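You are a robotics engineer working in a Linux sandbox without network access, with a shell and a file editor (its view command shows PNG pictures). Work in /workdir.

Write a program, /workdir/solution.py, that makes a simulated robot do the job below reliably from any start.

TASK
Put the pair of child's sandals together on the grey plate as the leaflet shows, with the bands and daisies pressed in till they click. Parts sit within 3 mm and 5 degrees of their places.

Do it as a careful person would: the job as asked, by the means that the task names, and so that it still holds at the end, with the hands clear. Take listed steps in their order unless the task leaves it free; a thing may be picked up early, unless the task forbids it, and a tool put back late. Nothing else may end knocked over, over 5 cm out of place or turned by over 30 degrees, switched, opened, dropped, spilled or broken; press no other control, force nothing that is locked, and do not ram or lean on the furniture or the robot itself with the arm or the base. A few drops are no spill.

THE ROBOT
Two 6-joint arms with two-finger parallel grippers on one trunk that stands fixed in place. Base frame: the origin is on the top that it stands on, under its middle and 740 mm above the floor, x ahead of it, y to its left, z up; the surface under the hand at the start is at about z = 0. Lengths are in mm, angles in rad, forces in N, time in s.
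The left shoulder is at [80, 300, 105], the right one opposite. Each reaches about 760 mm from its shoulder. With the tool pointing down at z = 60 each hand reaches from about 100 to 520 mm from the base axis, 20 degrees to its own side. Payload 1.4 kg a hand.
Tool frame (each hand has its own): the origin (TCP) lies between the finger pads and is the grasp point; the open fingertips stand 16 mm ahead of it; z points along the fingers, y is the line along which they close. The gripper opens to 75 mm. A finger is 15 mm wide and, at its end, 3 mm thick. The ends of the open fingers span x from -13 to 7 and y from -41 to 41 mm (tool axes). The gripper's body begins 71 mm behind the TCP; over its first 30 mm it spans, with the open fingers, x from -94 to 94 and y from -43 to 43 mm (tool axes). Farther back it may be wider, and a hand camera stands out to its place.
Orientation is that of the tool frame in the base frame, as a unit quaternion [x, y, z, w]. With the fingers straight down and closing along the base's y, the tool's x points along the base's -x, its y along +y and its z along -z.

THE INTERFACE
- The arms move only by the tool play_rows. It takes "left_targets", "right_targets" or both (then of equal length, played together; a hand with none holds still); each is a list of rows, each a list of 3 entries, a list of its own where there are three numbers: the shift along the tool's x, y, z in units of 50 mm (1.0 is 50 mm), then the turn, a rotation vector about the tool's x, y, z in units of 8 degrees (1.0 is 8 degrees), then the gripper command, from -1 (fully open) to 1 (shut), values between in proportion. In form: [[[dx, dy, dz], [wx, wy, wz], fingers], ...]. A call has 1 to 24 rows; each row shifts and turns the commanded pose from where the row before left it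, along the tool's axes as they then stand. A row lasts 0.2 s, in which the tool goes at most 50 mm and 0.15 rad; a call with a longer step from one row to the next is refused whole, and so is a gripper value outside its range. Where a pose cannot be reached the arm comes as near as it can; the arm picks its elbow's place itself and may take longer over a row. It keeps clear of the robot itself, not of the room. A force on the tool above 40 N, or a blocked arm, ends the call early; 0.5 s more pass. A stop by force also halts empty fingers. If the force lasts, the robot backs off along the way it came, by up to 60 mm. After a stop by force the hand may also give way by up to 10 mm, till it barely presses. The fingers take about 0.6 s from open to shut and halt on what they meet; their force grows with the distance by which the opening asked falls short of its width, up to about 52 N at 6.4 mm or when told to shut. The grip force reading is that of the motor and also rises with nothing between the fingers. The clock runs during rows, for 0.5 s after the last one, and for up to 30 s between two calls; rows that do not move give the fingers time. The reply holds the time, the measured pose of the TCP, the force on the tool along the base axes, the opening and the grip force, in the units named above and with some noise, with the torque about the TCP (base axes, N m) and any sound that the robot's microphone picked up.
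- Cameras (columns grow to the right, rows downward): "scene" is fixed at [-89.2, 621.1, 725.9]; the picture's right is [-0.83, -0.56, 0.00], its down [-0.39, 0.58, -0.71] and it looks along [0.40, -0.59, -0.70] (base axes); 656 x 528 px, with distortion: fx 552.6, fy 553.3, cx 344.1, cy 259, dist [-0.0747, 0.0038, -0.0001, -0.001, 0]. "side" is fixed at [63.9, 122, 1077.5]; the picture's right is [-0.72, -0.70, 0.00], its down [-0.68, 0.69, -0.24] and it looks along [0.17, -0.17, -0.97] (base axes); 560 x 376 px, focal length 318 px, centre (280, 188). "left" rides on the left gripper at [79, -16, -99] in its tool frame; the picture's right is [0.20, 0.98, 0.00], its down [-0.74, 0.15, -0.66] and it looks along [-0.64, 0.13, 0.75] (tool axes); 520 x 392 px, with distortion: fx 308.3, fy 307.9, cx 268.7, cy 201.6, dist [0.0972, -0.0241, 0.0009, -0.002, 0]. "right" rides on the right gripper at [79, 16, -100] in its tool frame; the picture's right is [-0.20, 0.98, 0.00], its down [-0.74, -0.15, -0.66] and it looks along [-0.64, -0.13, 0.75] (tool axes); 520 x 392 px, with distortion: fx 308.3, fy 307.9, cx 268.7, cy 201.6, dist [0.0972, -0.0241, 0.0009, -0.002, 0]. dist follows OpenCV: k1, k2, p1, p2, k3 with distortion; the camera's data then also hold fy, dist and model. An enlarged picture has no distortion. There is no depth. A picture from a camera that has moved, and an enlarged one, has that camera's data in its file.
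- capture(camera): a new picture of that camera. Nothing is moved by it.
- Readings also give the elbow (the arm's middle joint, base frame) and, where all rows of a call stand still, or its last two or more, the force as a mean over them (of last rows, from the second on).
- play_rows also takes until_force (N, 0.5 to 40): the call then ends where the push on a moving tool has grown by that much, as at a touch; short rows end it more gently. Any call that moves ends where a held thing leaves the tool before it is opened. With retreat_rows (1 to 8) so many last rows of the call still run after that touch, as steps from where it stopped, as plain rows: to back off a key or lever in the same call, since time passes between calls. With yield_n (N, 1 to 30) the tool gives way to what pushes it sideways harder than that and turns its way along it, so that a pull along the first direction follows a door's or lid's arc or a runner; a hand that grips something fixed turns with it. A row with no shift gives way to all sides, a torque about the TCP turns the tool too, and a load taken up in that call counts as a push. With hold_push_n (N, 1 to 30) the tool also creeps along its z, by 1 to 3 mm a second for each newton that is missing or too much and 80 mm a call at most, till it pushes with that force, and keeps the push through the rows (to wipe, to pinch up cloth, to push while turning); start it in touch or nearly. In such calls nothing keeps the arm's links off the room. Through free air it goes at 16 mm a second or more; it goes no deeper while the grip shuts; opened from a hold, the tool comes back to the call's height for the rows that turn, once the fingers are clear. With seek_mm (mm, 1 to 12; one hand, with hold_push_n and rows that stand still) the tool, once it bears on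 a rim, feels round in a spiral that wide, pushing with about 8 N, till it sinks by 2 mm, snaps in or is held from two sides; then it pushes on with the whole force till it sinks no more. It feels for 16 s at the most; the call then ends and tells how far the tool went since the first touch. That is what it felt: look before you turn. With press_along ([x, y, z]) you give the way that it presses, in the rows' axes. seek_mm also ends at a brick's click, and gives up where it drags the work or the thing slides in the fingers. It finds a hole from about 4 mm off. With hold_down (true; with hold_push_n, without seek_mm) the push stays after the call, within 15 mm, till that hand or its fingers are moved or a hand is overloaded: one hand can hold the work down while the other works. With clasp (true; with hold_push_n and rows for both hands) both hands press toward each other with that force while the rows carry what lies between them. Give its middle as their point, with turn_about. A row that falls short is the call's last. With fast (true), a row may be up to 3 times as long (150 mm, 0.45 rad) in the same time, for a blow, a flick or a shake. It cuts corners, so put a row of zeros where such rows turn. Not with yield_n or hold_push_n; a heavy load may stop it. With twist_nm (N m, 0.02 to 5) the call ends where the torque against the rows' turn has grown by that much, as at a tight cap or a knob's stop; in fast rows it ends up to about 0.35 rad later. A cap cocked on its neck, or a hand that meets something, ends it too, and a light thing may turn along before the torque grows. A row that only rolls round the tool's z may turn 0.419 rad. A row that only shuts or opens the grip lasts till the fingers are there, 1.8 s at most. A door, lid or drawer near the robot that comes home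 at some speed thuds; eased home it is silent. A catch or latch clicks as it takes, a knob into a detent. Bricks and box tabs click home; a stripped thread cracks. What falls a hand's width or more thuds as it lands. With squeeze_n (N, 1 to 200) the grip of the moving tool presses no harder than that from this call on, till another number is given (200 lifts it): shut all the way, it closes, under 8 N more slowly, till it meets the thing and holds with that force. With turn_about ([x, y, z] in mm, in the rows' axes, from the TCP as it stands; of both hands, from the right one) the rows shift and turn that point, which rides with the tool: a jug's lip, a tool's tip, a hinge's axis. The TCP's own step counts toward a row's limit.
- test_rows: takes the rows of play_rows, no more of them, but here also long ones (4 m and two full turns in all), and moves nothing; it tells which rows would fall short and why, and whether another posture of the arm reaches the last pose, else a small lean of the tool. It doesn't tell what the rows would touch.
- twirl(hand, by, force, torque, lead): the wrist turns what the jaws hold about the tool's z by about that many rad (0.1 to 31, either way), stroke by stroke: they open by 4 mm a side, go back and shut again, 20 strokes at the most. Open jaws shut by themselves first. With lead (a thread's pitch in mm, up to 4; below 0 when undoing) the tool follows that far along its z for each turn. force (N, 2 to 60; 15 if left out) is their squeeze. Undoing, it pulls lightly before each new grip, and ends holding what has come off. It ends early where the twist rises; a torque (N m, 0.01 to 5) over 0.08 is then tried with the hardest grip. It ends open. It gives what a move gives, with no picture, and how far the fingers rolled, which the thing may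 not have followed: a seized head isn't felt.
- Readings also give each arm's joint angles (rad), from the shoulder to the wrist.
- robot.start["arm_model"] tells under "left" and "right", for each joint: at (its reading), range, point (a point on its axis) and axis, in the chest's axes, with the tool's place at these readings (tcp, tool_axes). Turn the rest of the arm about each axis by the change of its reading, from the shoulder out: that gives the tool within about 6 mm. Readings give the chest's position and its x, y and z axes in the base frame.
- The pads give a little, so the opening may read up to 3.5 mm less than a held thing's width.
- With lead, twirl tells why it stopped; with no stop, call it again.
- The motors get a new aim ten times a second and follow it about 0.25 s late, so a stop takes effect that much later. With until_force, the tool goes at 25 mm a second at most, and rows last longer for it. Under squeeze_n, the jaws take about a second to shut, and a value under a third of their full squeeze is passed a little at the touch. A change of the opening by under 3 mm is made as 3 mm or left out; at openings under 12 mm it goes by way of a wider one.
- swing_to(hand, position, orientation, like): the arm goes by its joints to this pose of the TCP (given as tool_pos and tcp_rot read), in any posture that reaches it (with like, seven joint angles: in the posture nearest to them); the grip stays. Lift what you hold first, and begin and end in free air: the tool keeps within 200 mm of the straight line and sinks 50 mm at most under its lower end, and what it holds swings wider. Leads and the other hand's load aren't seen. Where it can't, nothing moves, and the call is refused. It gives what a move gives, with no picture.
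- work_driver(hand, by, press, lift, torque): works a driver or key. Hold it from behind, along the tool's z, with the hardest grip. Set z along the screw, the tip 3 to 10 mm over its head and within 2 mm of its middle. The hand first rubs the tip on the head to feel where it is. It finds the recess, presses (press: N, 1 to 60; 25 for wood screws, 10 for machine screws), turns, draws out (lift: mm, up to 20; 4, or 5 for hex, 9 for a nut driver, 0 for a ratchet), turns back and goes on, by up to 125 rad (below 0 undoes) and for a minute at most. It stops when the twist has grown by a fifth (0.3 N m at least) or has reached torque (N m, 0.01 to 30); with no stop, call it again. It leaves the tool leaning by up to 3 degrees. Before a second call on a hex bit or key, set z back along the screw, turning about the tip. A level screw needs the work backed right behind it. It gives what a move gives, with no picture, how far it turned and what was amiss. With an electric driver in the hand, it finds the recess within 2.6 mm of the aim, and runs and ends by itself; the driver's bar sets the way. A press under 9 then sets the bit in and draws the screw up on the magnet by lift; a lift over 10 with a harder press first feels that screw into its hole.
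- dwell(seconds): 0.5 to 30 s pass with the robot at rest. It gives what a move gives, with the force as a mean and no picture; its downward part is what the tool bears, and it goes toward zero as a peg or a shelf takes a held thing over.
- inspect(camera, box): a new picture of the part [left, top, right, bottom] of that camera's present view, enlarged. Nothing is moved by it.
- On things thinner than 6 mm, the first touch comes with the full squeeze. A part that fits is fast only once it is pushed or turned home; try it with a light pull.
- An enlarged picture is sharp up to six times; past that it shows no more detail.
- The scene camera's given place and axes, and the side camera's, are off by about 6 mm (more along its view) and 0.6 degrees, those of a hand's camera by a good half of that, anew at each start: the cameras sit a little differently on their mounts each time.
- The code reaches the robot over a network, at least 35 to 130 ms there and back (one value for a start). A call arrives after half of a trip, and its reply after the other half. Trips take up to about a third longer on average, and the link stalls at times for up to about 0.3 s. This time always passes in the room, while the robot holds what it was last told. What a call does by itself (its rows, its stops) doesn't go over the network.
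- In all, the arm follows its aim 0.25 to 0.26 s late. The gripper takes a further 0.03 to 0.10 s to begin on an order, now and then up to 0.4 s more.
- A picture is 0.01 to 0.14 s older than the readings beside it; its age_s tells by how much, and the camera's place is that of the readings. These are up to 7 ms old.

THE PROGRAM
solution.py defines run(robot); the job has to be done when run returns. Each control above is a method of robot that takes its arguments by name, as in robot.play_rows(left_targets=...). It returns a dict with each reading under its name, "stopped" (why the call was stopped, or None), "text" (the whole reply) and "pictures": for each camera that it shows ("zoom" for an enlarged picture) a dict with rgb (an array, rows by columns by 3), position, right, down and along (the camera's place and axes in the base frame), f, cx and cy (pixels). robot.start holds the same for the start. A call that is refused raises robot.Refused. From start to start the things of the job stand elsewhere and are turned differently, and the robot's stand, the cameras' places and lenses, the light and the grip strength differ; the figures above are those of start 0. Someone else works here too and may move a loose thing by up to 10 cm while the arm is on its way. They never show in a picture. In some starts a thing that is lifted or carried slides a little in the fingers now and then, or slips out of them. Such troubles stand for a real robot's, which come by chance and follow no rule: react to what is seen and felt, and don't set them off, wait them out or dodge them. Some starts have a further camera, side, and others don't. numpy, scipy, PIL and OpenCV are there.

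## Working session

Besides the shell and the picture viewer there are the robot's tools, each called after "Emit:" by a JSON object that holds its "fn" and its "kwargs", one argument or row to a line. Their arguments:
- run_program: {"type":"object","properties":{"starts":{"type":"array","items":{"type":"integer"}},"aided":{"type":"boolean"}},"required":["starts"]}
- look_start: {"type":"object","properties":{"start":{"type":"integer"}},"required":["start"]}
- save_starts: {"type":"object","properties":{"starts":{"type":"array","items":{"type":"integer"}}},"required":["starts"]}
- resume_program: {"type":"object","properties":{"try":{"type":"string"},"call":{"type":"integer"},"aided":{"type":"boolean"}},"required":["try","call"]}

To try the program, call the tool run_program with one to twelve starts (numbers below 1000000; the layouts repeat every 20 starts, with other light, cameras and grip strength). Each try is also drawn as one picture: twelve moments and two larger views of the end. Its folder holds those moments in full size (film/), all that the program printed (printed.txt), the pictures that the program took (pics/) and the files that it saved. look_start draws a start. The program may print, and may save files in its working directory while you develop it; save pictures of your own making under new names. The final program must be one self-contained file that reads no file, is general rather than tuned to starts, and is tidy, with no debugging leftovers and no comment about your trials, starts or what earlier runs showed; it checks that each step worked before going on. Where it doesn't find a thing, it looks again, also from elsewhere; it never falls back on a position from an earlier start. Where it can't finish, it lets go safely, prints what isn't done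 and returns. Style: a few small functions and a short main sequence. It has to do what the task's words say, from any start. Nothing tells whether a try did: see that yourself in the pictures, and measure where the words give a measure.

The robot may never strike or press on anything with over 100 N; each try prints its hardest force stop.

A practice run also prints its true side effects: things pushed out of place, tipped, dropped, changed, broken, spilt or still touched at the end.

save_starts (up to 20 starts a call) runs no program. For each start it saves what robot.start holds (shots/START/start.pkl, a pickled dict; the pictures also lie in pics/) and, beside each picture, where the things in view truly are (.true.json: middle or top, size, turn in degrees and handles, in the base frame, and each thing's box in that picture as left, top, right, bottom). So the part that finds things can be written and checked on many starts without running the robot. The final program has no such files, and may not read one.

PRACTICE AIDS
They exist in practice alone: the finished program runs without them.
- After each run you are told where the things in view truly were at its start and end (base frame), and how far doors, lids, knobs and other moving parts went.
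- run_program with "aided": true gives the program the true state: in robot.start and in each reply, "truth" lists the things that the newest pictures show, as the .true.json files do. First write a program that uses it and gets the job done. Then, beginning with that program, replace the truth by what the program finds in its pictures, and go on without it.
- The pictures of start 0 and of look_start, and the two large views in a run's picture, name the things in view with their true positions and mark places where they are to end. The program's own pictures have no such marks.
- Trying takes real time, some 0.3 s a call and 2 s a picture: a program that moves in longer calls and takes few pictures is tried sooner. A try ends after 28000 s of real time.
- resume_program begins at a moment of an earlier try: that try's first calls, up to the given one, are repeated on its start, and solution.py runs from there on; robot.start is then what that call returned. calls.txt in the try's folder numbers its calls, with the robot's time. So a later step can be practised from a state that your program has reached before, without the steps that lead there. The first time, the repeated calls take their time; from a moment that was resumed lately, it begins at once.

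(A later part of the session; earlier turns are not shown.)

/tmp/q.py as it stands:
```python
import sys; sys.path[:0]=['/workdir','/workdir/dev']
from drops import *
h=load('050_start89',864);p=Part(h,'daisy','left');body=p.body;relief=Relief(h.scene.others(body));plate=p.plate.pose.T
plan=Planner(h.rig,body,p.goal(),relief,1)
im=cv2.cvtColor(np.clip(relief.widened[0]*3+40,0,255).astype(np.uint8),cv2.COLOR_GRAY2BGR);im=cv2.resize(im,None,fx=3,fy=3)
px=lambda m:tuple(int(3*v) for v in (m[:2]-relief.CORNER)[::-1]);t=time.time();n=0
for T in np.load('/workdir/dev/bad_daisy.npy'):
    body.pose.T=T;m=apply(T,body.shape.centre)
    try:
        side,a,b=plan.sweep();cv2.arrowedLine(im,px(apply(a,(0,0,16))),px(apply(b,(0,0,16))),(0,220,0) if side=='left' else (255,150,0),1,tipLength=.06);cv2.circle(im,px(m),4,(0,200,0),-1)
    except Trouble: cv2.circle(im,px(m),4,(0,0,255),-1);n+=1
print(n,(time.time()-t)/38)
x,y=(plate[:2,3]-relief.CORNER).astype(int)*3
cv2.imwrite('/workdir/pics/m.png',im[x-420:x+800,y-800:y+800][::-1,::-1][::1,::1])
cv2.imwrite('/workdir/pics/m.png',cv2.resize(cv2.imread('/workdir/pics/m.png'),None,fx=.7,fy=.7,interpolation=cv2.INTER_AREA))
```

```bash
cd /workdir && cat src/e_robot.py src/f_scene.py dev/drops.py; python fl.py 057
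```

```text
# ---------------------------------------------------------------- moving and looking

DEAD_BAND = np.array([.5, 3, 1.2, 6.2, 7, 7]) / 1000
OUT_OF_REACH = 'a place is out of reach'


class Trouble(Exception):
    """A step that did not work."""


def other(side):
    return 'left' if side == 'right' else 'right'


def angles_read(reply, side):
    return np.array(reply[side + '_joint angles'])[[0, 1, 3, 4, 5, 6]]


def between(A, B, n):
    """Poses on the straight way from A to B, without A."""
    way, shares = six(inv(A) @ B), np.arange(1, n + 1) / n
    return np.array([A @ nudge(way * share) for share in shares])


def rows_needed(poses, step):
    moves = np.array([six(T) for T in inv(poses[:-1]) @ poses[1:]])
    return int(len(moves) * max(length(moves[:, :3]).max() / step, length(moves[:, 3:]).max() / .14)) + 1


def lag_after(lag, commands):
    """How far each joint's command lies ahead of its reading, held back by friction, after it followed these commands."""
    commands = np.nan_to_num(commands)
    for step in np.diff(commands, axis=0):
        lag = np.clip(lag + step, -DEAD_BAND, DEAD_BAND)
    return lag + .33 * np.clip(commands[-1] - lag, -.015, .015)


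class Rig:
    """The robot and its latest readings. It is given true poses and joint angles, not those that its motors read."""

    def __init__(self, robot):
        self.robot, self.postures = robot, {}
        self.lenses = {side: robot.start['pictures'][side] for side in SIDE}
        self.arms = {side: Arm(side, inv(links(side, angles_read(robot.start, side))[-1]) @ camera_pose(lens))
                     for side, lens in self.lenses.items()}
        self.fingers, self.balance = dict.fromkeys(SIDE, -1.), dict.fromkeys(SIDE, 1.)
        self.lag, self.clicks = dict.fromkeys(SIDE, np.zeros(6)), 0
        self.read(robot.start)

    def listen(self, reply):
        self.clicks += any(sound in str(reply.get('heard')) for sound in ('snap', 'click'))
        return reply

    def read(self, reply):
        self.reply, self.postures = self.listen(reply), dict(self.postures)
        for side, arm in self.arms.items():
            q, opening, before = angles_read(reply, side), reply[side + '_grip_width'], self.postures.get(side)
            if not before or abs(q - before.q).max() > .0015 or abs(opening - before.opening) > .5:
                self.postures[side] = Posture(arm, q, opening, before)

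    def tool(self, side):
        return self.postures[side].tool()

    def opening(self, side):
        return self.reply[side + '_grip_width']

    def reading_for(self, side, angles):
        return angles - self.arms[side].bend(angles) - self.postures[side].play.value

    def commanded(self, side):
        return angles_read(self.reply, side) + self.lag[side]

    def play(self, side, poses, **options):
        """Plays rows from the commanded pose through the poses, and tells why the robot stopped, if it did."""
        poses = np.array([links(side, self.commanded(side))[-1], *poses])
        moves = [six(T) for T in inv(poses[:-1]) @ poses[1:]]
        rows = [[list(move[:3] / 50), list(move[3:] / DEGREE / 8), self.fingers[side]] for move in moves]
        for first in range(0, len(rows), 24):
            self.read(self.robot.play_rows(**{side + '_targets': rows[first:first + 24]}, **options))
            if self.reply['stopped'] or 'out of reach' in self.reply['text']:
                self.lag[side] = np.zeros(6)
                if not self.reply['stopped']: dbg('SHORT', [l for l in self.reply['text'].split('\n') if 'out of reach' in l])  #D
                return self.reply['stopped'] or OUT_OF_REACH
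        self.stay(side)
        self.lag[side] = lag_after(self.lag[side], inverse(side, poses) - angles_read(self.reply, side))
        return None

    def swing(self, side, path):
        """Moves by the joints through a list of joint angles."""
        corners, way = [self.commanded(side)] + [self.reading_for(side, angles) for angles in path], []
        for a, b in zip(corners, corners[1:]):
            way += list(np.linspace(a, b, rows_needed(links(side, np.linspace(a, b, 9))[-1], 45) + 1)[1:])
        return self.play(side, links(side, np.array(way))[-1])

    def go(self, side, T, step=15, **options):
        """Moves a tool straight to a pose as far as it reaches, by so many mm a row at most, and tells why it fell short."""
        way = self.arms[side].angles(between(self.tool(side), T, 10))
        reached = np.flatnonzero(self.arms[side].slack(way) > 0)
        if not len(reached):
            return OUT_OF_REACH
        now, aim = angles_read(self.reply, side), self.reading_for(side, way[reached[-1]])
        lead = np.where(abs(aim - now) > .0015, DEAD_BAND * np.sign(aim - now), self.lag[side])
        ends = links(side, np.array([self.commanded(side), aim + lead]))[-1]
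        return self.play(side, between(*ends, rows_needed(ends, step)), **options) or (OUT_OF_REACH if reached[-1] < 9 else None)

    def stay(self, side, **options):
        self.read(self.robot.play_rows(**{side + '_targets': [[[0, 0, 0], [0, 0, 0], self.fingers[side]]]}, **options))

    def set_fingers(self, side, opening, **options):
        self.fingers[side] = float(np.clip(1 - opening / 37.5, -1, 1))
        self.stay(side, **options)
        if not opening:
            self.stay(side)

    def look(self, side, points=None):
        """A picture of a hand's camera, enlarged around the points if some are given."""
        if points is None:
            reply = self.robot.capture(camera=side)
        else:
            lens = self.lenses[side]
            size = np.array(lens['rgb'].shape[1::-1])
            local = apply(inv(self.tool(side) @ self.arms[side].mount.T), points)
            uv = np.clip(local[:, :2] / local[:, 2:].clip(10) * lens['f'] + (lens['cx'], lens['cy']), 0, size)
            half = size / 2 * np.clip(((np.ptp(uv, axis=0) + 24) / size).max(), .25, 1)
            middle = np.clip((uv.min(0) + uv.max(0)) / 2, half, size - half)
            reply = self.robot.inspect(camera=side, box=[int(round(v)) for v in (*(middle - half), *(middle + half))])
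        return View(next(iter(self.listen(reply)['pictures'].values())), side, self.postures, self.balance[side])


# ---------------------------------------------------------------- what is where

SOLES, BANDS = tuple(THICKNESS), tuple(ARCHES)
ORDER = (*SOLES, *BANDS, 'daisy')
UNSEEN = -1000
TURNED_OVER = shift(z=DAISY_THICKNESS) @ turn('x', np.pi)
SLIPS = [nudge(slip) for slip in np.vstack([np.eye(6), -np.eye(6), 2 * np.eye(6)[4], -2 * np.eye(6)[4]]) * spread(7, 14)]


def merit(fit):
    share, count, _ = fit
    return share * count


class Scene:
    """The bodies whose poses are known."""

    def __init__(self, shapes, bodies):
        self.shapes, self.bodies = shapes, {(body.kind, body.side): body for body in bodies}

    def add(self, kind, side, T):
        self.bodies[kind, side] = Body(kind, side, self.shapes[(kind, side) if side else kind], T)
        return self.bodies[kind, side]

    def others(self, *bodies):
        return [body for body in self.bodies.values() if body not in bodies]

    def covers(self, view, body):
        """The bodies that may hide this one: flat ones that lie higher and small ones that are nearer."""
        def rank(one):
            centre = apply(one.where(view.postures), one.shape.centre)
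            return 2000 - length(centre - view.camera()[:3, 3]) if one.kind in COLOURS else centre[2]

        return [one for one in self.others(body) if one.kind not in ('board', 'leaflet') and rank(one) > rank(body) + 1]

    def watch(self, views, bodies):
        """Each picture with each body in it and the pixels that can show that body."""
        for view in views:
            view.off_paper = view.clear([self.bodies['leaflet', None]], depth=0)
        return [(view, body, view.clear(self.covers(view, body), depth=apply(view.relative(body), body.shape.corners)[:, 2].max()))
                for view in views for body in bodies if view.sees(body)]

    def guesses(self, body, views, near):
        """Poses in which the pictures may show a body, in groups from the nearest place to the farthest."""
        def by_distance(places):
            return sorted(places, key=lambda place: length((place[:2, 3] if place.ndim > 1 else place[:2]) - near[:2]))

        solid = [one for one in self.others(body) if one.kind in SOLES + ('leaflet',)]
        if body.kind in COLOURS:
            alike = [one for one in self.others(body) if one.kind == body.kind]
            colour, areas = COLOURS[body.kind], (100, 800 if body.kind == 'daisy' else 3000)
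            for place in by_distance(list(colour_places(views, colour, areas, alike + [self.bodies['leaflet', None]]))[:8]):
                patches = patches_around(views, body, place, alike)
                poses = likely_poses(patches, body.shape.coloured.cloud, place) if patches else []
                yield poses + [T @ TURNED_OVER for T in poses if body.kind == 'daisy']
        elif body.kind == 'tread':
            matches = match_outline(views, 'white', body.shape.rims[0][1], 18, np.arange(0, 360, 4), solid, 4.)
            yield [T @ shift(z=-THICKNESS['tread']) for _, T in matches[:4]]
        else:
            found = [sighting.body for view in views for sighting in holed_soles(view, self.shapes)]
            yield [one.pose.T for one in found if (one.kind, one.side) == (body.kind, body.side)][:3]

    def best_fit(self, body, views, guesses, expected=None):
        """Fits a body from each guess in turn; returns the best fit's share and number of agreeing edges, and its pose."""
        known, fits = body.pose, []
        for T in guesses:
            body.pose = Pose(T, spread(10, 15)) if expected is None else Pose(expected, spread(4, 15))
            body.pose.T = T
            reaches = (5, 3, 2, 1.2) if body.kind in COLOURS else (12, 9, 6, 4, 2.5, 1.5)
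            fits.append((*support(track(self.watch(views, [body]), [body.pose], reaches), body), body.pose.T))
        body.pose = known
        if DEBUG: print('      ', body.kind, body.side, [(np.round(f[:2], 2).tolist(), f[2][:3,3].round().tolist()) for f in fits])  #D
        return max(fits, key=merit, default=(0, 0, known.T))

    def fit_near(self, body, views, T):
        """The best fit from poses a little off a given one."""
        pivot = inv(T) @ shift(z=10) if body.holder else shift(*body.shape.centre)
        return self.best_fit(body, views, T @ pivot @ SLIPS @ inv(pivot), T)

    def mirrored_fit(self, band, views, T):
        """How well the other sandal's toe band, which is skewed the other way, fits at a toe band's pose."""
        own, band.shape = band.shape, self.shapes[band.kind, other(band.side)]
        fit = self.best_fit(band, views, [T @ turn('z', SIDE[band.side] * 15 * DEGREE)])
        band.shape = own
        return fit

    def find(self, body, views):
        """Searches the pictures for a body, first near where it was, and sets its pose; tells whether it was found.

        If not, it is left out of sight under the place that was most like it."""
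        doubtful = [(0, 0, body.pose.T)]
        for guesses in self.guesses(body, views, body.pose.T[:3, 3]):
            fit = self.best_fit(body, views, guesses)
            if body.kind in BANDS and .25 < fit[0] < .65:
                fit = max(fit, self.fit_near(body, views, fit[2]), key=merit)
            if body.kind == 'toe' and merit(self.mirrored_fit(body, views, fit[2])) > 1.05 * merit(fit):
                continue
            if fit[0] > .5 and fit[1] > 40:
                body.pose.set(fit[2], FREE)
                return True
            doubtful.append(fit)
        body.pose.set(shift(*max(doubtful, key=merit)[2][:2, 3], UNSEEN), FREE)
        return False
import sys; sys.path.insert(0,'/workdir')
import solution as S, numpy as np, cv2, time
from solution import *
def load(run,cp):
    h=fetch('/workdir/runs/%s/cp%d.pkl'%(run,cp));shapes=h.scene.shapes=make_shapes()
    for k,b in h.scene.bodies.items(): b.shape=shapes[k if k[1] else k[0]]
    return h
def settle(body,relief,xy,rng):
    cloud=body.shape.cloud;c=body.shape.centre
    T=shift(*xy,0)@frame(Rotation.random(1,rng).as_matrix()[0])@shift(*-c)
    def drop(Ts):
        p=apply(Ts,cloud);Ts=Ts.copy();Ts[:,2,3]+=(relief.under(p,0)-p[...,2]).max(1);return Ts
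    T=drop(T[None])[0]
    for it in range(40):
        m=apply(T,c);Ts=shift(*m)@frame(Rotation.from_rotvec(rng.normal(0,.12,(30,3))).as_matrix(),rng.normal(0,1.,(30,3)))@shift(*-m)@T
        Ts=drop(np.r_[T[None],Ts]);z=(Ts@np.r_[c,1])[:,2];z[0]-=.05;T=Ts[z.argmin()]
    return T
if __name__=='__main__':
    run,cp,kind,N=sys.argv[1],int(sys.argv[2]),sys.argv[3],int(sys.argv[4])
    h=load(run,cp);rng=np.random.default_rng(1)
    side=next(s for s in SIDE if h.scene.bodies[kind,s].pose is not h.scene.bodies['plate',None].pose)
    p=Part(h,kind,side);body=p.body;relief=Relief(h.scene.others(body));plate=p.plate.pose.T
    plan=Planner(h.rig,body,p.goal(),relief,0);plan.handover=lambda *a:True
    im=cv2.cvtColor(np.clip(relief.widened[0]*3+40,0,255).astype(np.uint8),cv2.COLOR_GRAY2BGR);im=cv2.resize(im,None,fx=2,fy=2);bad=[]
    for n in range(N):
        xy=apply(plate,(rng.uniform(-60,230),rng.uniform(-230,230),0))[:2]
        body.pose.T=T=settle(body,relief,xy,rng)
        try: plan.pick();ok=True
        except Trouble: ok=False;bad.append(T)
        m=apply(T,body.shape.centre);cv2.circle(im,tuple(int(2*v) for v in (m[:2]-relief.CORNER)[::-1]),5,(0,200,0) if ok else (0,0,255),-1)
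    print(kind,'no grasp',len(bad),'of',N);np.save('/workdir/dev/bad_%s.npy'%kind,bad)
    x,y=(plate[:2,3]-relief.CORNER).astype(int)*2
    cv2.imwrite('/workdir/pics/drops_%s.png'%kind,im[x-300:x+560,y-560:y+560][::-1,::-1])
```

View /workdir/pics/m2.png

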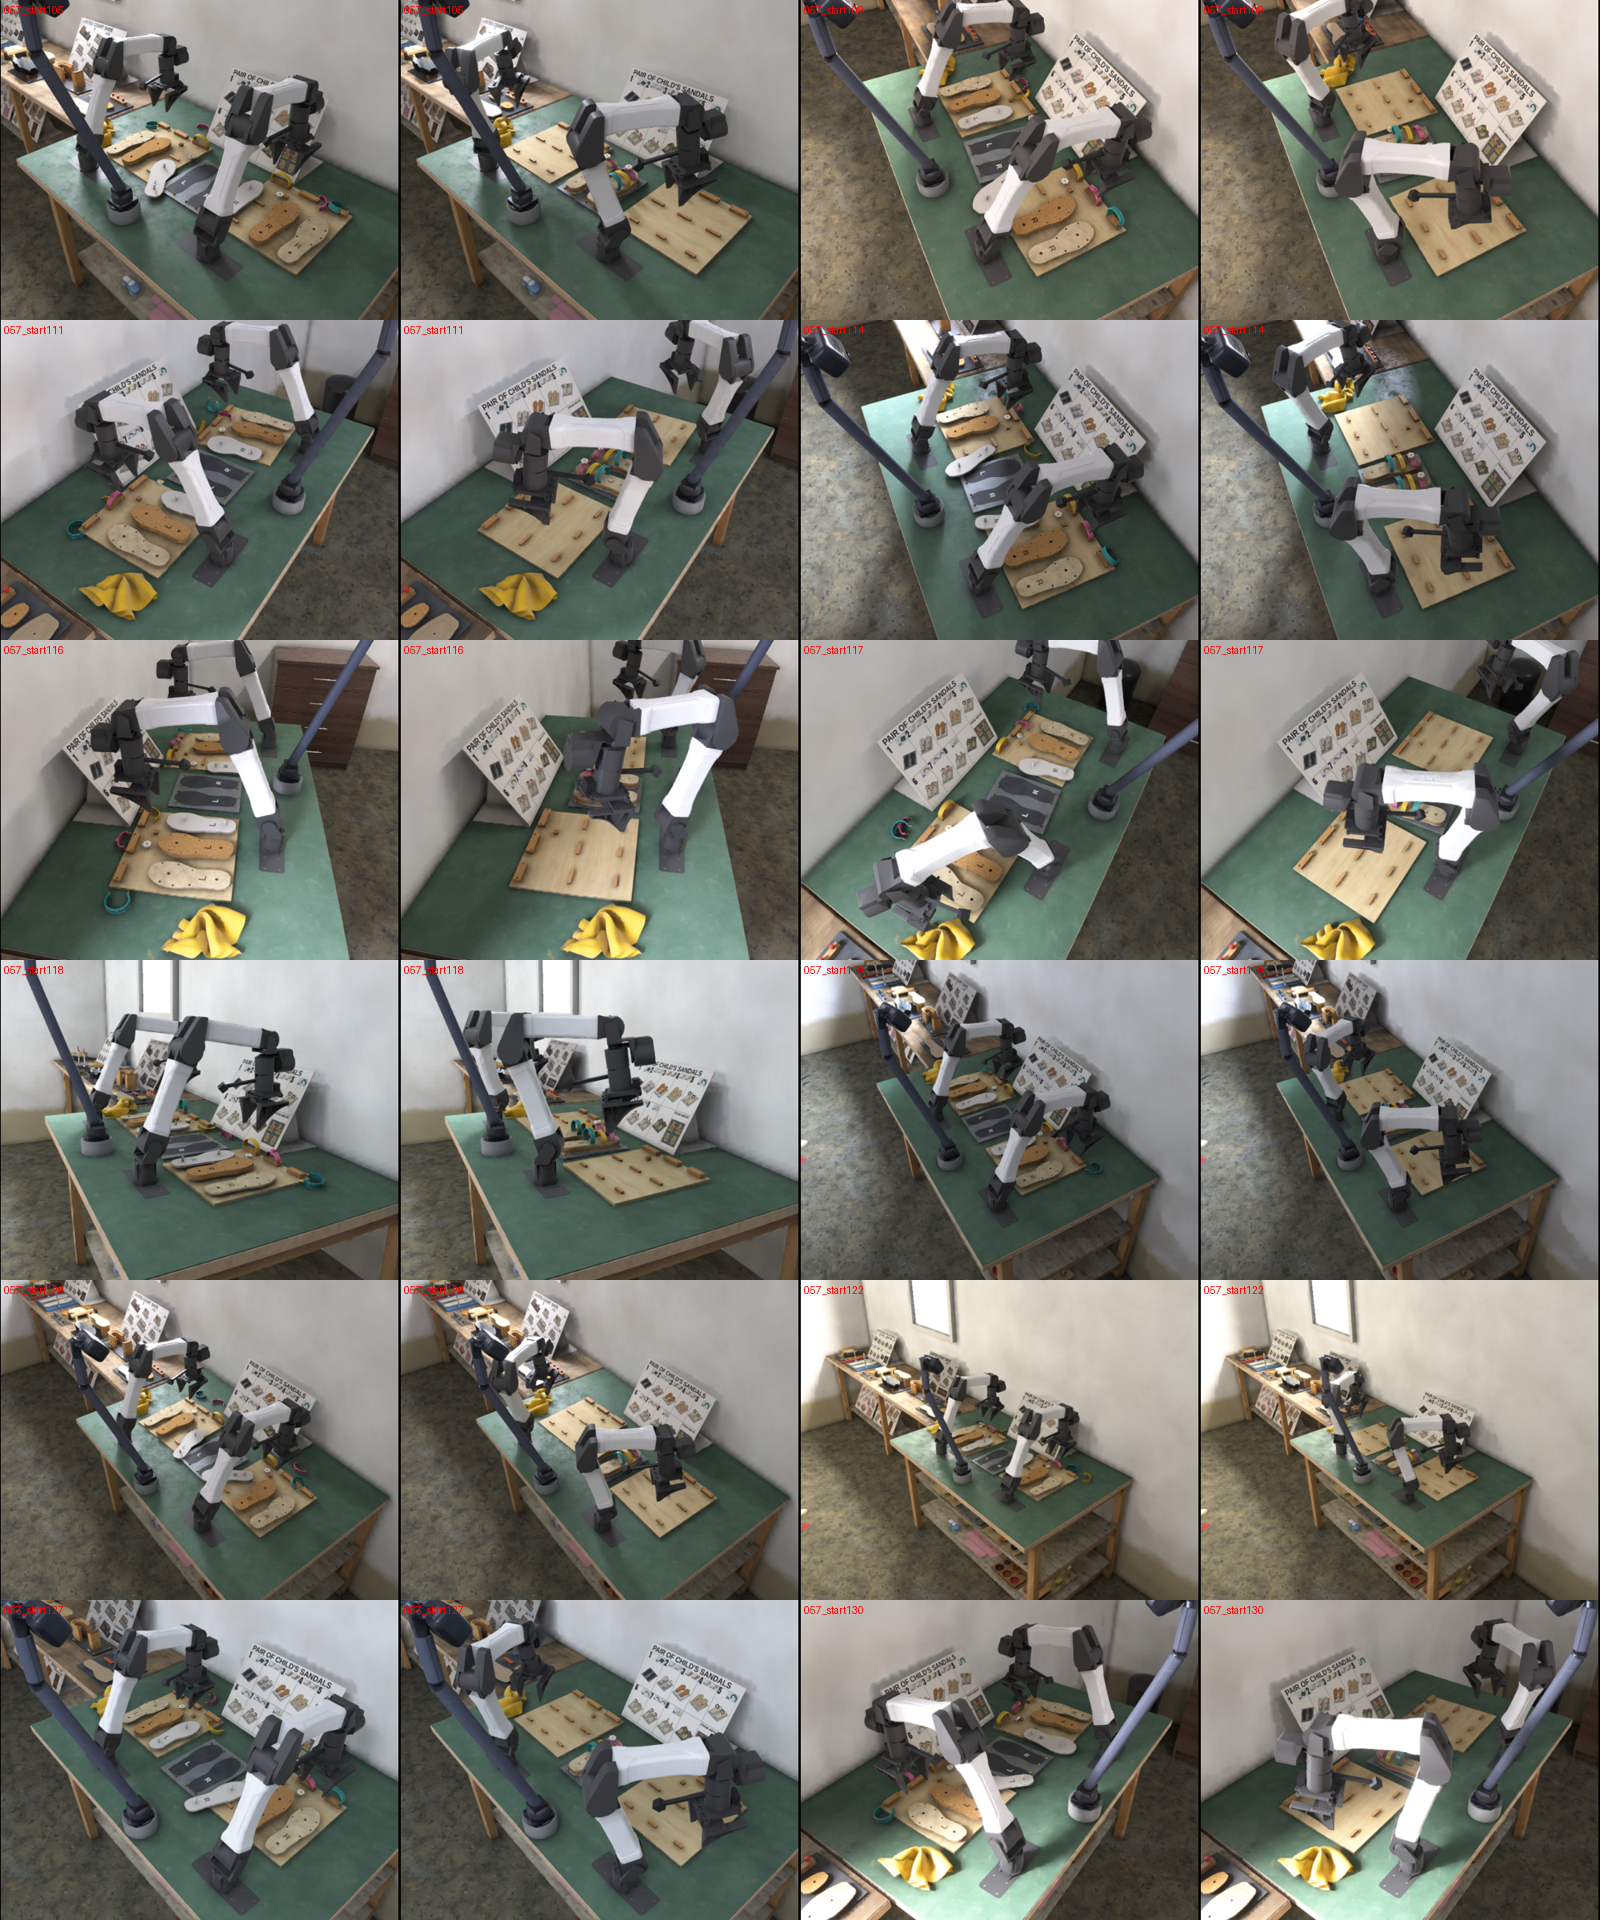

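```bash
cd /workdir && ls runs | awk -F_ '{print $1}' | sort | uniq -c | awk '$1>3{printf "%s:%s ",$2,$1}'; echo; for r in $(ls -d runs/04[0-9]_* runs/05[0-3]_*); do awk -v r=$r '/^=====|^PART|^part/{p=$0} /TROUBLE|put down|Stopped/{print r, substr(p,1,40), "|", substr($0,1,110)}' $r/printed.txt; done | head -70; head -c 1500 runs/053_start104/printed.txt
```

```text
008:8 011:12 033:4 035:6 038:6 041:7 044:12 047:12 049:12 050:12 053:12 057:12 
runs/041_start10  | [144] put down [158. -49.   0.  -0.  -0. -96.]
runs/041_start10  | [701] TROUBLE it is not where it should be None
runs/041_start10  | [1020] TROUBLE it is not where it should be None
runs/041_start14  | [368] put down [314. 251.  16.  -0.  -0.  91.]
runs/041_start15  | [229] TROUBLE stopped in row 5 (right hand): the held thing left the tool; the commanded pose is now the measu
runs/041_start15  | [1046] TROUBLE it is not where it should be None
runs/041_start18  | [318] TROUBLE stopped in row 5 (right hand): the held thing left the tool; the commanded pose is now the measu
runs/041_start5  | [395] put down [303. 229.  16.   0.   0.  87.]
runs/041_start5  | [511] put down [303. 229.  16.   0.  -0.  87.]
runs/041_start5  | [1106] TROUBLE it is not where it should be None
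runs/041_start5  | [1207] TROUBLE it is nowhere to be seen None
runs/041_start5  | [1310] TROUBLE it is nowhere to be seen None
runs/041_start5  | [1322] TROUBLE no grasp reaches it None
runs/041_start5  | [1421] TROUBLE no grasp reaches it None
runs/041_start5  | [1445] TROUBLE no grasp reaches it None
runs/041_start5  | [1467] TROUBLE no grasp reaches it None
runs/041_start5  | [1567] TROUBLE no grasp reaches it None
runs/041_start5  | [1591] TROUBLE no grasp reaches it None
runs/041_start5  | [1692] TROUBLE it is nowhere to be seen None
runs/041_start5  | [1795] TROUBLE it is nowhere to be seen None
runs/041_start5  | [1898] TROUBLE it is nowhere to be seen None
runs/041_start5  | [2001] TROUBLE no grasp reaches it None
runs/041_start5  | [2013] TROUBLE no grasp reaches it None
runs/041_start5  | Stopped: the left daisy could not be set in: no grasp reaches it. Not done: left daisy, right daisy
runs/044_start40  | [799] TROUBLE the fingers missed it None
runs/044_start42  | [631] TROUBLE it is not where it should be None
runs/044_start43  | [187] TROUBLE stopped in row 5 (left hand): the held thing left the tool; the commanded pose is now the measur
runs/044_start45  | [753] TROUBLE it is not where it should be None
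runs/044_start45  | [931] TROUBLE it is not where it should be None
runs/044_start45  | [956] TROUBLE it is not where it should be None
runs/044_start45  | [981] TROUBLE it is not where it should be None
runs/044_start45  | [1008] TROUBLE it is not where it should be None
runs/044_start45  | [1033] TROUBLE it is not where it should be None
runs/044_start45  | [1060] TROUBLE it is not where it should be None
runs/044_start45  | [1085] TROUBLE it is not where it should be None
runs/044_start45  | [1112] TROUBLE it is not where it should be None
runs/044_start45  | [1143] TROUBLE it is not where it should be None
runs/044_start45  | [1154] put down [219. 303.  13.  24. -21. 100.]
runs/044_start45  | [1263] TROUBLE it is not where it should be None
runs/044_start45  | [1283] TROUBLE it is not where it should be None
runs/044_start45  | Stopped: the right daisy could not be set in: it is not where it should be. Not done: right daisy
runs/044_start46  | [897] TROUBLE it is not where it should be None
runs/044_start46  | [999] TROUBLE it is not where it should be None
runs/044_start46  | [1029] TROUBLE it is not where it should be None
runs/044_start46  | [1119] TROUBLE it is nowhere to be seen None
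runs/044_start46  | [1212] TROUBLE it is nowhere to be seen None
runs/044_start46  | [1305] TROUBLE it is nowhere to be seen None
runs/044_start46  | [1398] TROUBLE it is nowhere to be seen None
runs/044_start46  | [1491] TROUBLE it is nowhere to be seen None
runs/044_start46  | [1584] TROUBLE it is nowhere to be seen None
runs/044_start46  | [1677] TROUBLE it is nowhere to be seen None
runs/044_start46  | [1770] TROUBLE it is nowhere to be seen None
runs/044_start46  | [1863] TROUBLE it is nowhere to be seen None
runs/044_start46  | [1956] TROUBLE it is nowhere to be seen None
runs/044_start46  | [2049] TROUBLE it is nowhere to be seen None
runs/044_start46  | [2142] TROUBLE it is nowhere to be seen None
runs/044_start46  | [2235] TROUBLE it is nowhere to be seen None
runs/044_start46  | [2328] TROUBLE it is nowhere to be seen None
runs/044_start46  | [2421] TROUBLE it is nowhere to be seen None
runs/044_start46  | [2514] TROUBLE it is nowhere to be seen None
runs/044_start46  | Stopped: the right daisy could not be set in: it is nowhere to be seen. Not done: right daisy
runs/044_start48  | [277] TROUBLE stopped in row 5 (left hand): the held thing left the tool; the commanded pose is now the measur
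runs/044_start48  | [470] TROUBLE it is not where it should be None
runs/044_start49  | [906] TROUBLE it is not where it should be None
runs/044_start49  | [931] TROUBLE it is not where it should be None
runs/044_start49  | [956] TROUBLE it is not where it should be None
runs/044_start49  | [981] TROUBLE it is not where it should be None
runs/044_start49  | [1006] TROUBLE it is not where it should be None
runs/044_start49  | [1031] TROUBLE it is not where it should be None
runs/044_start49  | [1056] TROUBLE it is not where it should be None
[88] calibrated [('cork', [0.98, 832.0]), ('footbed', [0.94, 1337.0]), ('footbed', [0.99, 1026.0]), ('cork', [1.0, 720.0]), ('plate', [0.85, 3268.0])]
== checkpoint 87 (0, 'tread', 'left') t=100
[88] pick tread left right [-34.    3.2   0.7] 55.7 tilt 7.0 at [207. 105.  13.  -2.  -9. 149.] skew [0. 0. 0.] cost 0.17
[94]  refine 1 tread 0.98/132 [1.3, -0.2, 0.2, 0.3, -0.1, -0.1]
[97]  refine 2 tread 0.97/144 [0.7, -0.9, -0.9, -0.1, 0.1, -0.0]
[99] closed in [-0.5   0.6   0.02  0.13 -0.04  0.01] None
[101] grip right width 51.4 for 55.7 force 7.3
[104]  refine 3 tread 0.94/43 [-1.0, 0.4, 0.7, 1.1, -0.6, -0.0]
[110]  refine 4 tread 0.72/147 [-0.1, 0.1, -0.5, 0.5, 0.6, 0.0] | plate 0.96/247 [-0.7, 0.0, -0.3, 0.0, 0.1, -0.1]
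[110]    miss [ 3.2  0.7 32.7  0.7 -0.2  0.7] 4.0
[114]  refine 5 tread 0.70/135 [0.4, -0.2, 0.2, 0.1, 0.2, -0.1] | plate 0.96/259 [-0.3, 0.1, -0.5, 0.0, 0.0, -0.0]
[114]    miss [ 1.9 -0.4 20.   0.3 -0.  -0.2] 2.1
[118]  refine 6 tread 0.73/141 [-0.1, -0.1, 0.0, 0.1, 0.1, -0.0] | plate 0.95/269 [0.0, 0.1, -0.0, -0.0, -0.1, -0.1]
[118]    miss [ 0.9  0.2 11.2  0.3 -0.  -0.2] 1.1
[122] in None None
[122]    miss [-1.9 -2.3 -1.3 -0.6  0.4 -0. ] 3.0
[124]  refine 7 tread 0.89/170 [0.5, 0.1, 0.6, 0.5, -0.4, 0.0] | plate 0.95/218 [-0.5, -0.3, -0.6, 0.1, -0.0, 0.1]
[124]    miss [-0.8 -1.9 -0.2 -0.2  0.  -0. ] 2.1
[129]  refine 8 tread 0.95/328 [0.7, 0.3, 0.9, -0.1, -0.1, -0.0] | plate 0.93/235 [0.3, -0.4, 0.9, -0.0, 0.0, -0.1]
[129]    miss [-0.5 -1.1 -0.1 -0.3 -0.awk: fatal: cannot open file `runs/048_start70/printed.txt' for reading: No such file or directory
```

```bash
cd /workdir && python /tmp/q.py; sed -n 1,136p src/a_kin.py | grep -n -A28 "^FINGER" | head -60; grep -n -A14 "def finger_rings" src/*.py
```

```text
24 0.3717350646069175
src/b_shapes.py:190:def finger_rings(sign, opening=0.):
src/b_shapes.py-191-    """A finger as sections across the tool's z."""
src/b_shapes.py-192-    return np.array([at_height(np.array([(front, thin), (back, thick), (back, 0), (front, 0)]) * (1, sign), z)
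src/b_shapes.py-193-                     for z, front, back, thin, thick in FINGER]) + (0, sign * opening * .507, 0)
src/b_shapes.py-194-
src/b_shapes.py-195-
src/b_shapes.py-196-def finger_shape(sign):
src/b_shapes.py-197-    shape = Shape([finger_rings(sign)[:3]], 1)
src/b_shapes.py-198-    edges = shape.edges()
src/b_shapes.py-199-    shape.rims = [('dark', edges[edges[:, 0, 2] > -3])]
src/b_shapes.py-200-    return shape
src/b_shapes.py-201-
src/b_shapes.py-202-
src/b_shapes.py-203-def gripper_pieces(side, opening):
src/b_shapes.py-204-    """The corners of the convex pieces of a gripper: the fingers, their guide, the motor and the camera."""
```

```bash
cd /workdir && for r in $(ls -d runs/047_* runs/049_* runs/05[03]_*); do awk -v r=${r#runs/} '/^== checkpoint/{p=$5 $6} /TROUBLE|put down|Stopped/{print r, p, substr($0,1,70)}' $r/printed.txt; done | awk '{k=$1 $2 $4 $5 $6 $7; if(k!=last) print; last=k}' | head -70; sed -n 180,220p src/b_shapes.py
```

```text
047_start55 'toe','right') [855] TROUBLE the fingers missed it None
047_start55 'daisy','left') [1017] TROUBLE it is not where it should be None
047_start55 'daisy','left') [1047] put down [154. 196.   8. -20. 178.  -1.]
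047_start65 'cork','left') [186] TROUBLE stopped in row 4 (left hand): the held thing left the to
047_start65 'daisy','right') [948] TROUBLE it is not where it should be None
047_start69 'tread','right') [146] TROUBLE stopped in row 20 (left hand): the held thing left the t
047_start69 'daisy','left') [931] put down [265. 256.  15.   2. -47. 133.]
047_start70 'tread','right') [145] put down [157.  51.   0.   0.   0. -88.]
047_start70 'toe','left') [2197] put down [ 305.  104.   31. -149.  -61.  -79.]
047_start70 'toe','left') Stopped: the left toe could not be set in: it would not go home. Not d
049_start60 'instep','left') [368] TROUBLE it is not where it should be None
049_start63 'toe','right') [836] put down [ 312. -249.   17.   -1.  -26.   12.]
049_start67 'instep','right') [465] TROUBLE it is not where it should be None
049_start67 'instep','right') [476] put down [353. -88.  24.  28. -59.  36.]
049_start67 'middle','right') [690] TROUBLE it is not where it should be None
049_start67 'toe','right') [947] TROUBLE it is not where it should be None
049_start67 'daisy','right') [1178] TROUBLE it is not where it should be None
049_start67 'daisy','right') [1202] TROUBLE no grasp reaches it None
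049_start68 'footbed','right') [337] TROUBLE stopped in row 4 (right hand): the held thing left the t
049_start68 'daisy','right') [938] TROUBLE it is not where it should be None
049_start90 'tread','left') [207] put down [327. -87.   8.   0.   0.  40.]
049_start90 'tread','right') [273] put down [156. -57.   0.  -0.   0. -97.]
049_start90 'toe','left') [811] TROUBLE it is not where it should be None
050_start85 'toe','right') [748] TROUBLE it is not where it should be None
050_start86 'tread','left') [105] TROUBLE stopped in row 4 (left hand): the held thing left the to
050_start86 'daisy','left') [848] TROUBLE it is not where it should be None
050_start87 'instep','right') [378] TROUBLE it is not where it should be None
050_start89 'daisy','left') [882] put down [ 381.  308.   14.  -18.   41. -167.]
050_start95 'tread','right') [230] put down [ 303.  -28.    9.   -0.    0. -101.]
050_start95 'daisy','left') [1062] TROUBLE it is not where it should be None
053_start102 'daisy','right') [905] TROUBLE it is not where it should be None
053_start103 'toe','right') [834] put down [ 312. -249.   17.   -2.  -27.   12.]
053_start110 'tread','right') [147] put down [153. -53.   0.   0.   0. -87.]
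053_start110 'toe','left') [737] TROUBLE it is not where it should be None
053_start110 'toe','left') [760] TROUBLE the fingers missed it None
053_start110 'daisy','left') [962] TROUBLE the fingers missed it None
    return Shape([prism(rectangle(*block[:4]) * (1, SIDE[side]), -RAIL_TOP, block[4] - RAIL_TOP) for block in blocks], 4)


def leaflet_shape():
    sheet = apply(turn('y', -60 * DEGREE), prism(rectangle(0, 297, -210, 210), -2, 0))
    shape = Shape([sheet], 4)
    shape.rims = [('pale', shape.edges()[::3])]
    return shape


def finger_rings(sign, opening=0.):
    """A finger as sections across the tool's z."""
    return np.array([at_height(np.array([(front, thin), (back, thick), (back, 0), (front, 0)]) * (1, sign), z)
                     for z, front, back, thin, thick in FINGER]) + (0, sign * opening * .507, 0)


def finger_shape(sign):
    shape = Shape([finger_rings(sign)[:3]], 1)
    edges = shape.edges()
    shape.rims = [('dark', edges[edges[:, 0, 2] > -3])]
    return shape


def gripper_pieces(side, opening):
    """The corners of the convex pieces of a gripper: the fingers, their guide, the motor and the camera."""
    def box(*ranges):
        return np.array(list(itertools.product(*ranges)), float)

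    y = -16 * SIDE[side]
    fingers = [np.vstack(finger_rings(sign, opening)[part]) for sign in (1, -1) for part in ([0, 1, 2], [2, 3], [3, 4, 5])]
    return fingers + [box((-100, 11), (-43, 43), (-63, -92)), box((-100, -8), (-37, 37), (-92, -185)),
                      box((-10, 90), (y - 14, y + 14), (-112, -145)), box((68, 108), (y - 18, y + 18), (-90, -130))]


def make_shapes():
    shapes = {'plate': plate_shape(), 'leaflet': leaflet_shape(), 1: finger_shape(1), -1: finger_shape(-1)}
    for side in SIDE:
        shapes.update({(kind, side): sole_shape(kind, side) for kind in THICKNESS})
        shapes.update({(kind, side): band_shape(kind, side) for kind in ARCHES})
        shapes.update({('daisy', side): daisy_shape(), ('board', side): board_shape(side)})
    return shapes
```

View /workdir/pics/m.png

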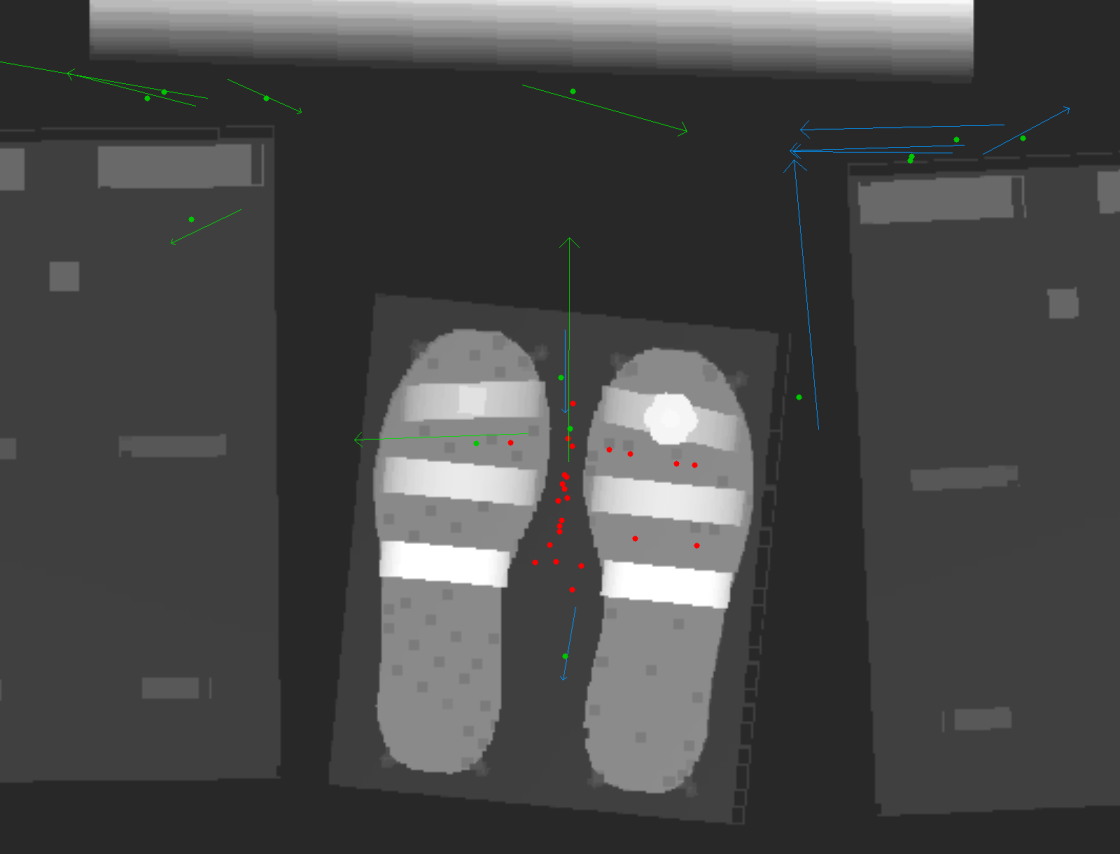

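```bash
cd /workdir && grep -n -B14 -A12 "^\[1178\] TROUBLE" runs/049_start67/printed.txt | cut -c1-230; echo ....; grep -n -B8 -A3 "^\[1106\] TROUBLE" runs/041_start5/printed.txt | cut -c1-200; grep -B2 "^\[1322\] TROUBLE" runs/041_start5/printed.txt | cut -c1-250;  echo ....; grep -n -B6 -A3 "^\[1029\] TROUBLE" runs/044_start46/printed.txt | cut -c1-200; grep -n -A8 "^FINGER" src/b_shapes.py
```

```text
397-[1147]  refine 152 daisy 0.81/117 [-0.2, -0.3, 0.9, -0.5, 0.1, -0.0] | footbed 0.80/25 [-0.4, -0.6, -0.5, -0.2, 0.2, -0.1] | instep 0.50/0  | middle 0.83/91  | toe 0.98/158 
398-[1147]    miss [ 0.2 -0.1  0.6  0.5 -0.6  0.2] 0.3
399-[1152]  refine 153 daisy 0.94/230 [-0.0, 0.5, 0.6, 1.2, -0.1, 1.1] | footbed 0.79/30 [-0.0, 0.4, 0.5, -0.0, -0.1, 0.0] | instep 0.50/0  | middle 0.87/101  | toe 0.98/176 
400-[1152]    miss [ 0.1 -0.   0.6 -0.1  0.4  1.3] 0.1
401-[1159]  refine 154 daisy 0.88/112 [-0.0, -0.3, 0.7, -0.6, -0.0, -0.2] | footbed 0.93/38 [-0.1, -0.1, 0.1, -0.1, 0.0, -0.2] | instep 0.50/0  | middle 0.97/86  | toe 0.93/39 
402-[1162]  refine 155 daisy 0.88/109 [-0.1, 0.6, -0.1, -0.2, 0.1, -0.0] | footbed 0.93/38 [0.1, 0.5, 0.1, -0.0, 0.0, 0.2] | instep 0.50/0  | middle 0.97/84  | toe 0.93/36 
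403-[1164] over [-0.56 -0.51 -0.    0.08 -0.13 -0.05] [-0.2, -0.2, 1.0]
404-[1165] HEARD snap
405-[1165] press left [ 0.33 -0.17  1.  ] 0.0 20 stopped in row 15 snap [-0.81  1.14 -3.12 -0.45 -1.14  0.08] [-3.6, 1.8, 3.7]
406-[1168]  refine 156 daisy 0.89/113 [0.4, 1.4, -1.4, 0.1, -0.0, 0.2] | footbed 0.93/37 [0.1, 0.9, -0.4, -0.1, 0.1, -0.0] | instep 0.50/0  | middle 0.97/83  | toe 0.93/36 
407-[1168]    miss [-0.2 -0.2  0.6  0.2 -0.   1.3] 0.2
408-== checkpoint 1167 (13, 'daisy', 'right') t=1454
409-[1168] pick daisy right right [0. 0. 3.] 23.0 tilt 16.0 at [ 440. -227.   14.   -1.   -2.  136.] skew [0. 0. 0.] cost 0.0
410-[1175]  refine 157 daisy 0.03/1 [1.5, -1.0, 2.0, -0.2, -0.1, 0.1]
411:[1178] TROUBLE it is not where it should be None
412-[1202] TROUBLE no grasp reaches it None
413-[1213] pick daisy right right [0. 0. 3.] 23.0 tilt 13.0 at [ 305. -377.    7.  171.   51.   -4.] skew [0. 0. 0.] cost 2.2
414-[1218]  refine 158 daisy 0.88/80 [-0.6, 0.4, 2.6, 0.4, -1.1, 0.6]
415-[1221]  refine 159 daisy 0.93/85 [0.1, 0.3, -0.1, -0.1, -0.0, 0.1]
416-[1223] closed in [ 0.53  0.85  0.01  0.01 -0.38  0.56] None
417-[1225] grip right width 22.8 for 23.0 force 30.4
418-[1228]  refine 160 daisy 0.93/62 [0.5, -0.9, 0.6, -1.0, 0.6, -0.7]
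419-[1228] hand over [0. 0. 3.] 23.0 [293. -27. 162.  24. 114. 131.]
420-[1230] way right 2
421-[1235]  refine 161 daisy 0.75/85 [-0.2, 1.3, 0.0, -0.7, 0.1, 1.1]
422-[1239]  refine 162 daisy 0.75/84 [-0.1, -0.4, 0.2, 0.3, 0.3, -0.3]
423-[1241] closed in [-0.05 -0.64  0.42 -0.22 -0.08 -0.01] None
....
498-[1095]    miss [ 0.1 -1.   6.1  0.3  2.3 -0. ] 1.0
499-[1099] in None None
500-[1099]    miss [ 2.1 -2.6 -2.9 -0.3 -0.3 -0.3] 3.4
501-[1101]  refine 187 daisy 0.33/60 [0.4, 0.4, 1.2, 0.1, -1.3, 0.6] | footbed 0.82/14 [0.7, -1.7, -1.0, -0.2, -0.0, -0.2] | instep 0.88/43  | middle 0.93/131  | toe 0.99/80 
502-[1101]  refine 188 daisy 0.48/61 [0.5, -0.8, 0.5, -0.9, 0.2, 1.7] | footbed 0.88/14 [0.0, -0.2, -0.2, -0.0, -0.0, 0.0] | instep 0.86/44  | middle 0.94/132  | toe 0.99/88 
503-[1101]    miss [ 2.2 -1.8  2.3  3.  10.5  5. ] 1.9
504-[1106]  refine 189 daisy 0.16/33 [-0.9, -0.7, -1.2, -0.4, 4.4, 1.4] | footbed 1.00/22 [-0.4, 0.9, 0.6, 0.1, -0.0, 0.1] | instep 0.88/35  | middle 0.96/134  | toe 0.98/128 
505-[1106]  refine 190 daisy 0.31/55 [-0.2, 1.2, 0.2, 0.1, 0.3, 0.4] | footbed 1.00/21 [-0.1, 0.0, 0.2, 0.0, 0.0, -0.0] | instep 0.82/33  | middle 0.96/134  | toe 0.98/137 
506:[1106] TROUBLE it is not where it should be None
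507-[1108] way left 2
508-[1125] way left 2
509-[1128] way left 2
[1231] way left 2
[1310] TROUBLE it is nowhere to be seen None
[1322] TROUBLE no grasp reaches it None
....
420-[994] over [-0.   -0.29  1.89 -0.03 -0.07 -0.04] [2.7, 1.9, 1.5]
421-[996] press right [0.24 0.16 1.  ] 0.0 28 None None [ 11.26  -0.47 -21.95   0.98  -5.01  -0.23] [4.4, 1.6, 2.5]
422-[999]  refine 170 daisy 0.14/17 [-0.2, -0.3, -1.5, -1.0, -0.8, -1.6] | footbed 0.61/22 [-1.5, 0.5, -0.4, -0.1, -0.1, 0.2] | instep 0.00/0  | middle 0.95/76  | toe 1.00/34 
423-[999] TROUBLE it is not where it should be None
424-[1020] pick daisy right right [0. 0. 3.] 22.9 tilt 29.0 at [ 198. -341.   78.   14.    5.  -50.] skew [0. 0. 0.] cost 0.0
425-[1026]  refine 171 daisy 0.03/4 [-0.0, -0.8, 1.0, -0.1, -0.5, 0.2]
426:[1029] TROUBLE it is not where it should be None
427-[1119] TROUBLE it is nowhere to be seen None
428-[1212] TROUBLE it is nowhere to be seen None
429-[1305] TROUBLE it is nowhere to be seen None
21:FINGER = np.array([(16, 5, -4.5, 1.3, 1.3), (14.5, 6.6, -6.5, 2.1, 2.1), (-4.5, 7.6, -25, 4.95, 7.7),
22-                   (-30, 8.6, -53, 11.5, 17), (-46, 9.3, -98, 16, 24), (-66, 10, -99, 20, 25)])
23-
24-
25-def circle(radius, n=16):
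26-    angles = np.arange(n) * 2 * np.pi / n
27-    return radius * np.c_[np.cos(angles), np.sin(angles)]
28-
29-
```

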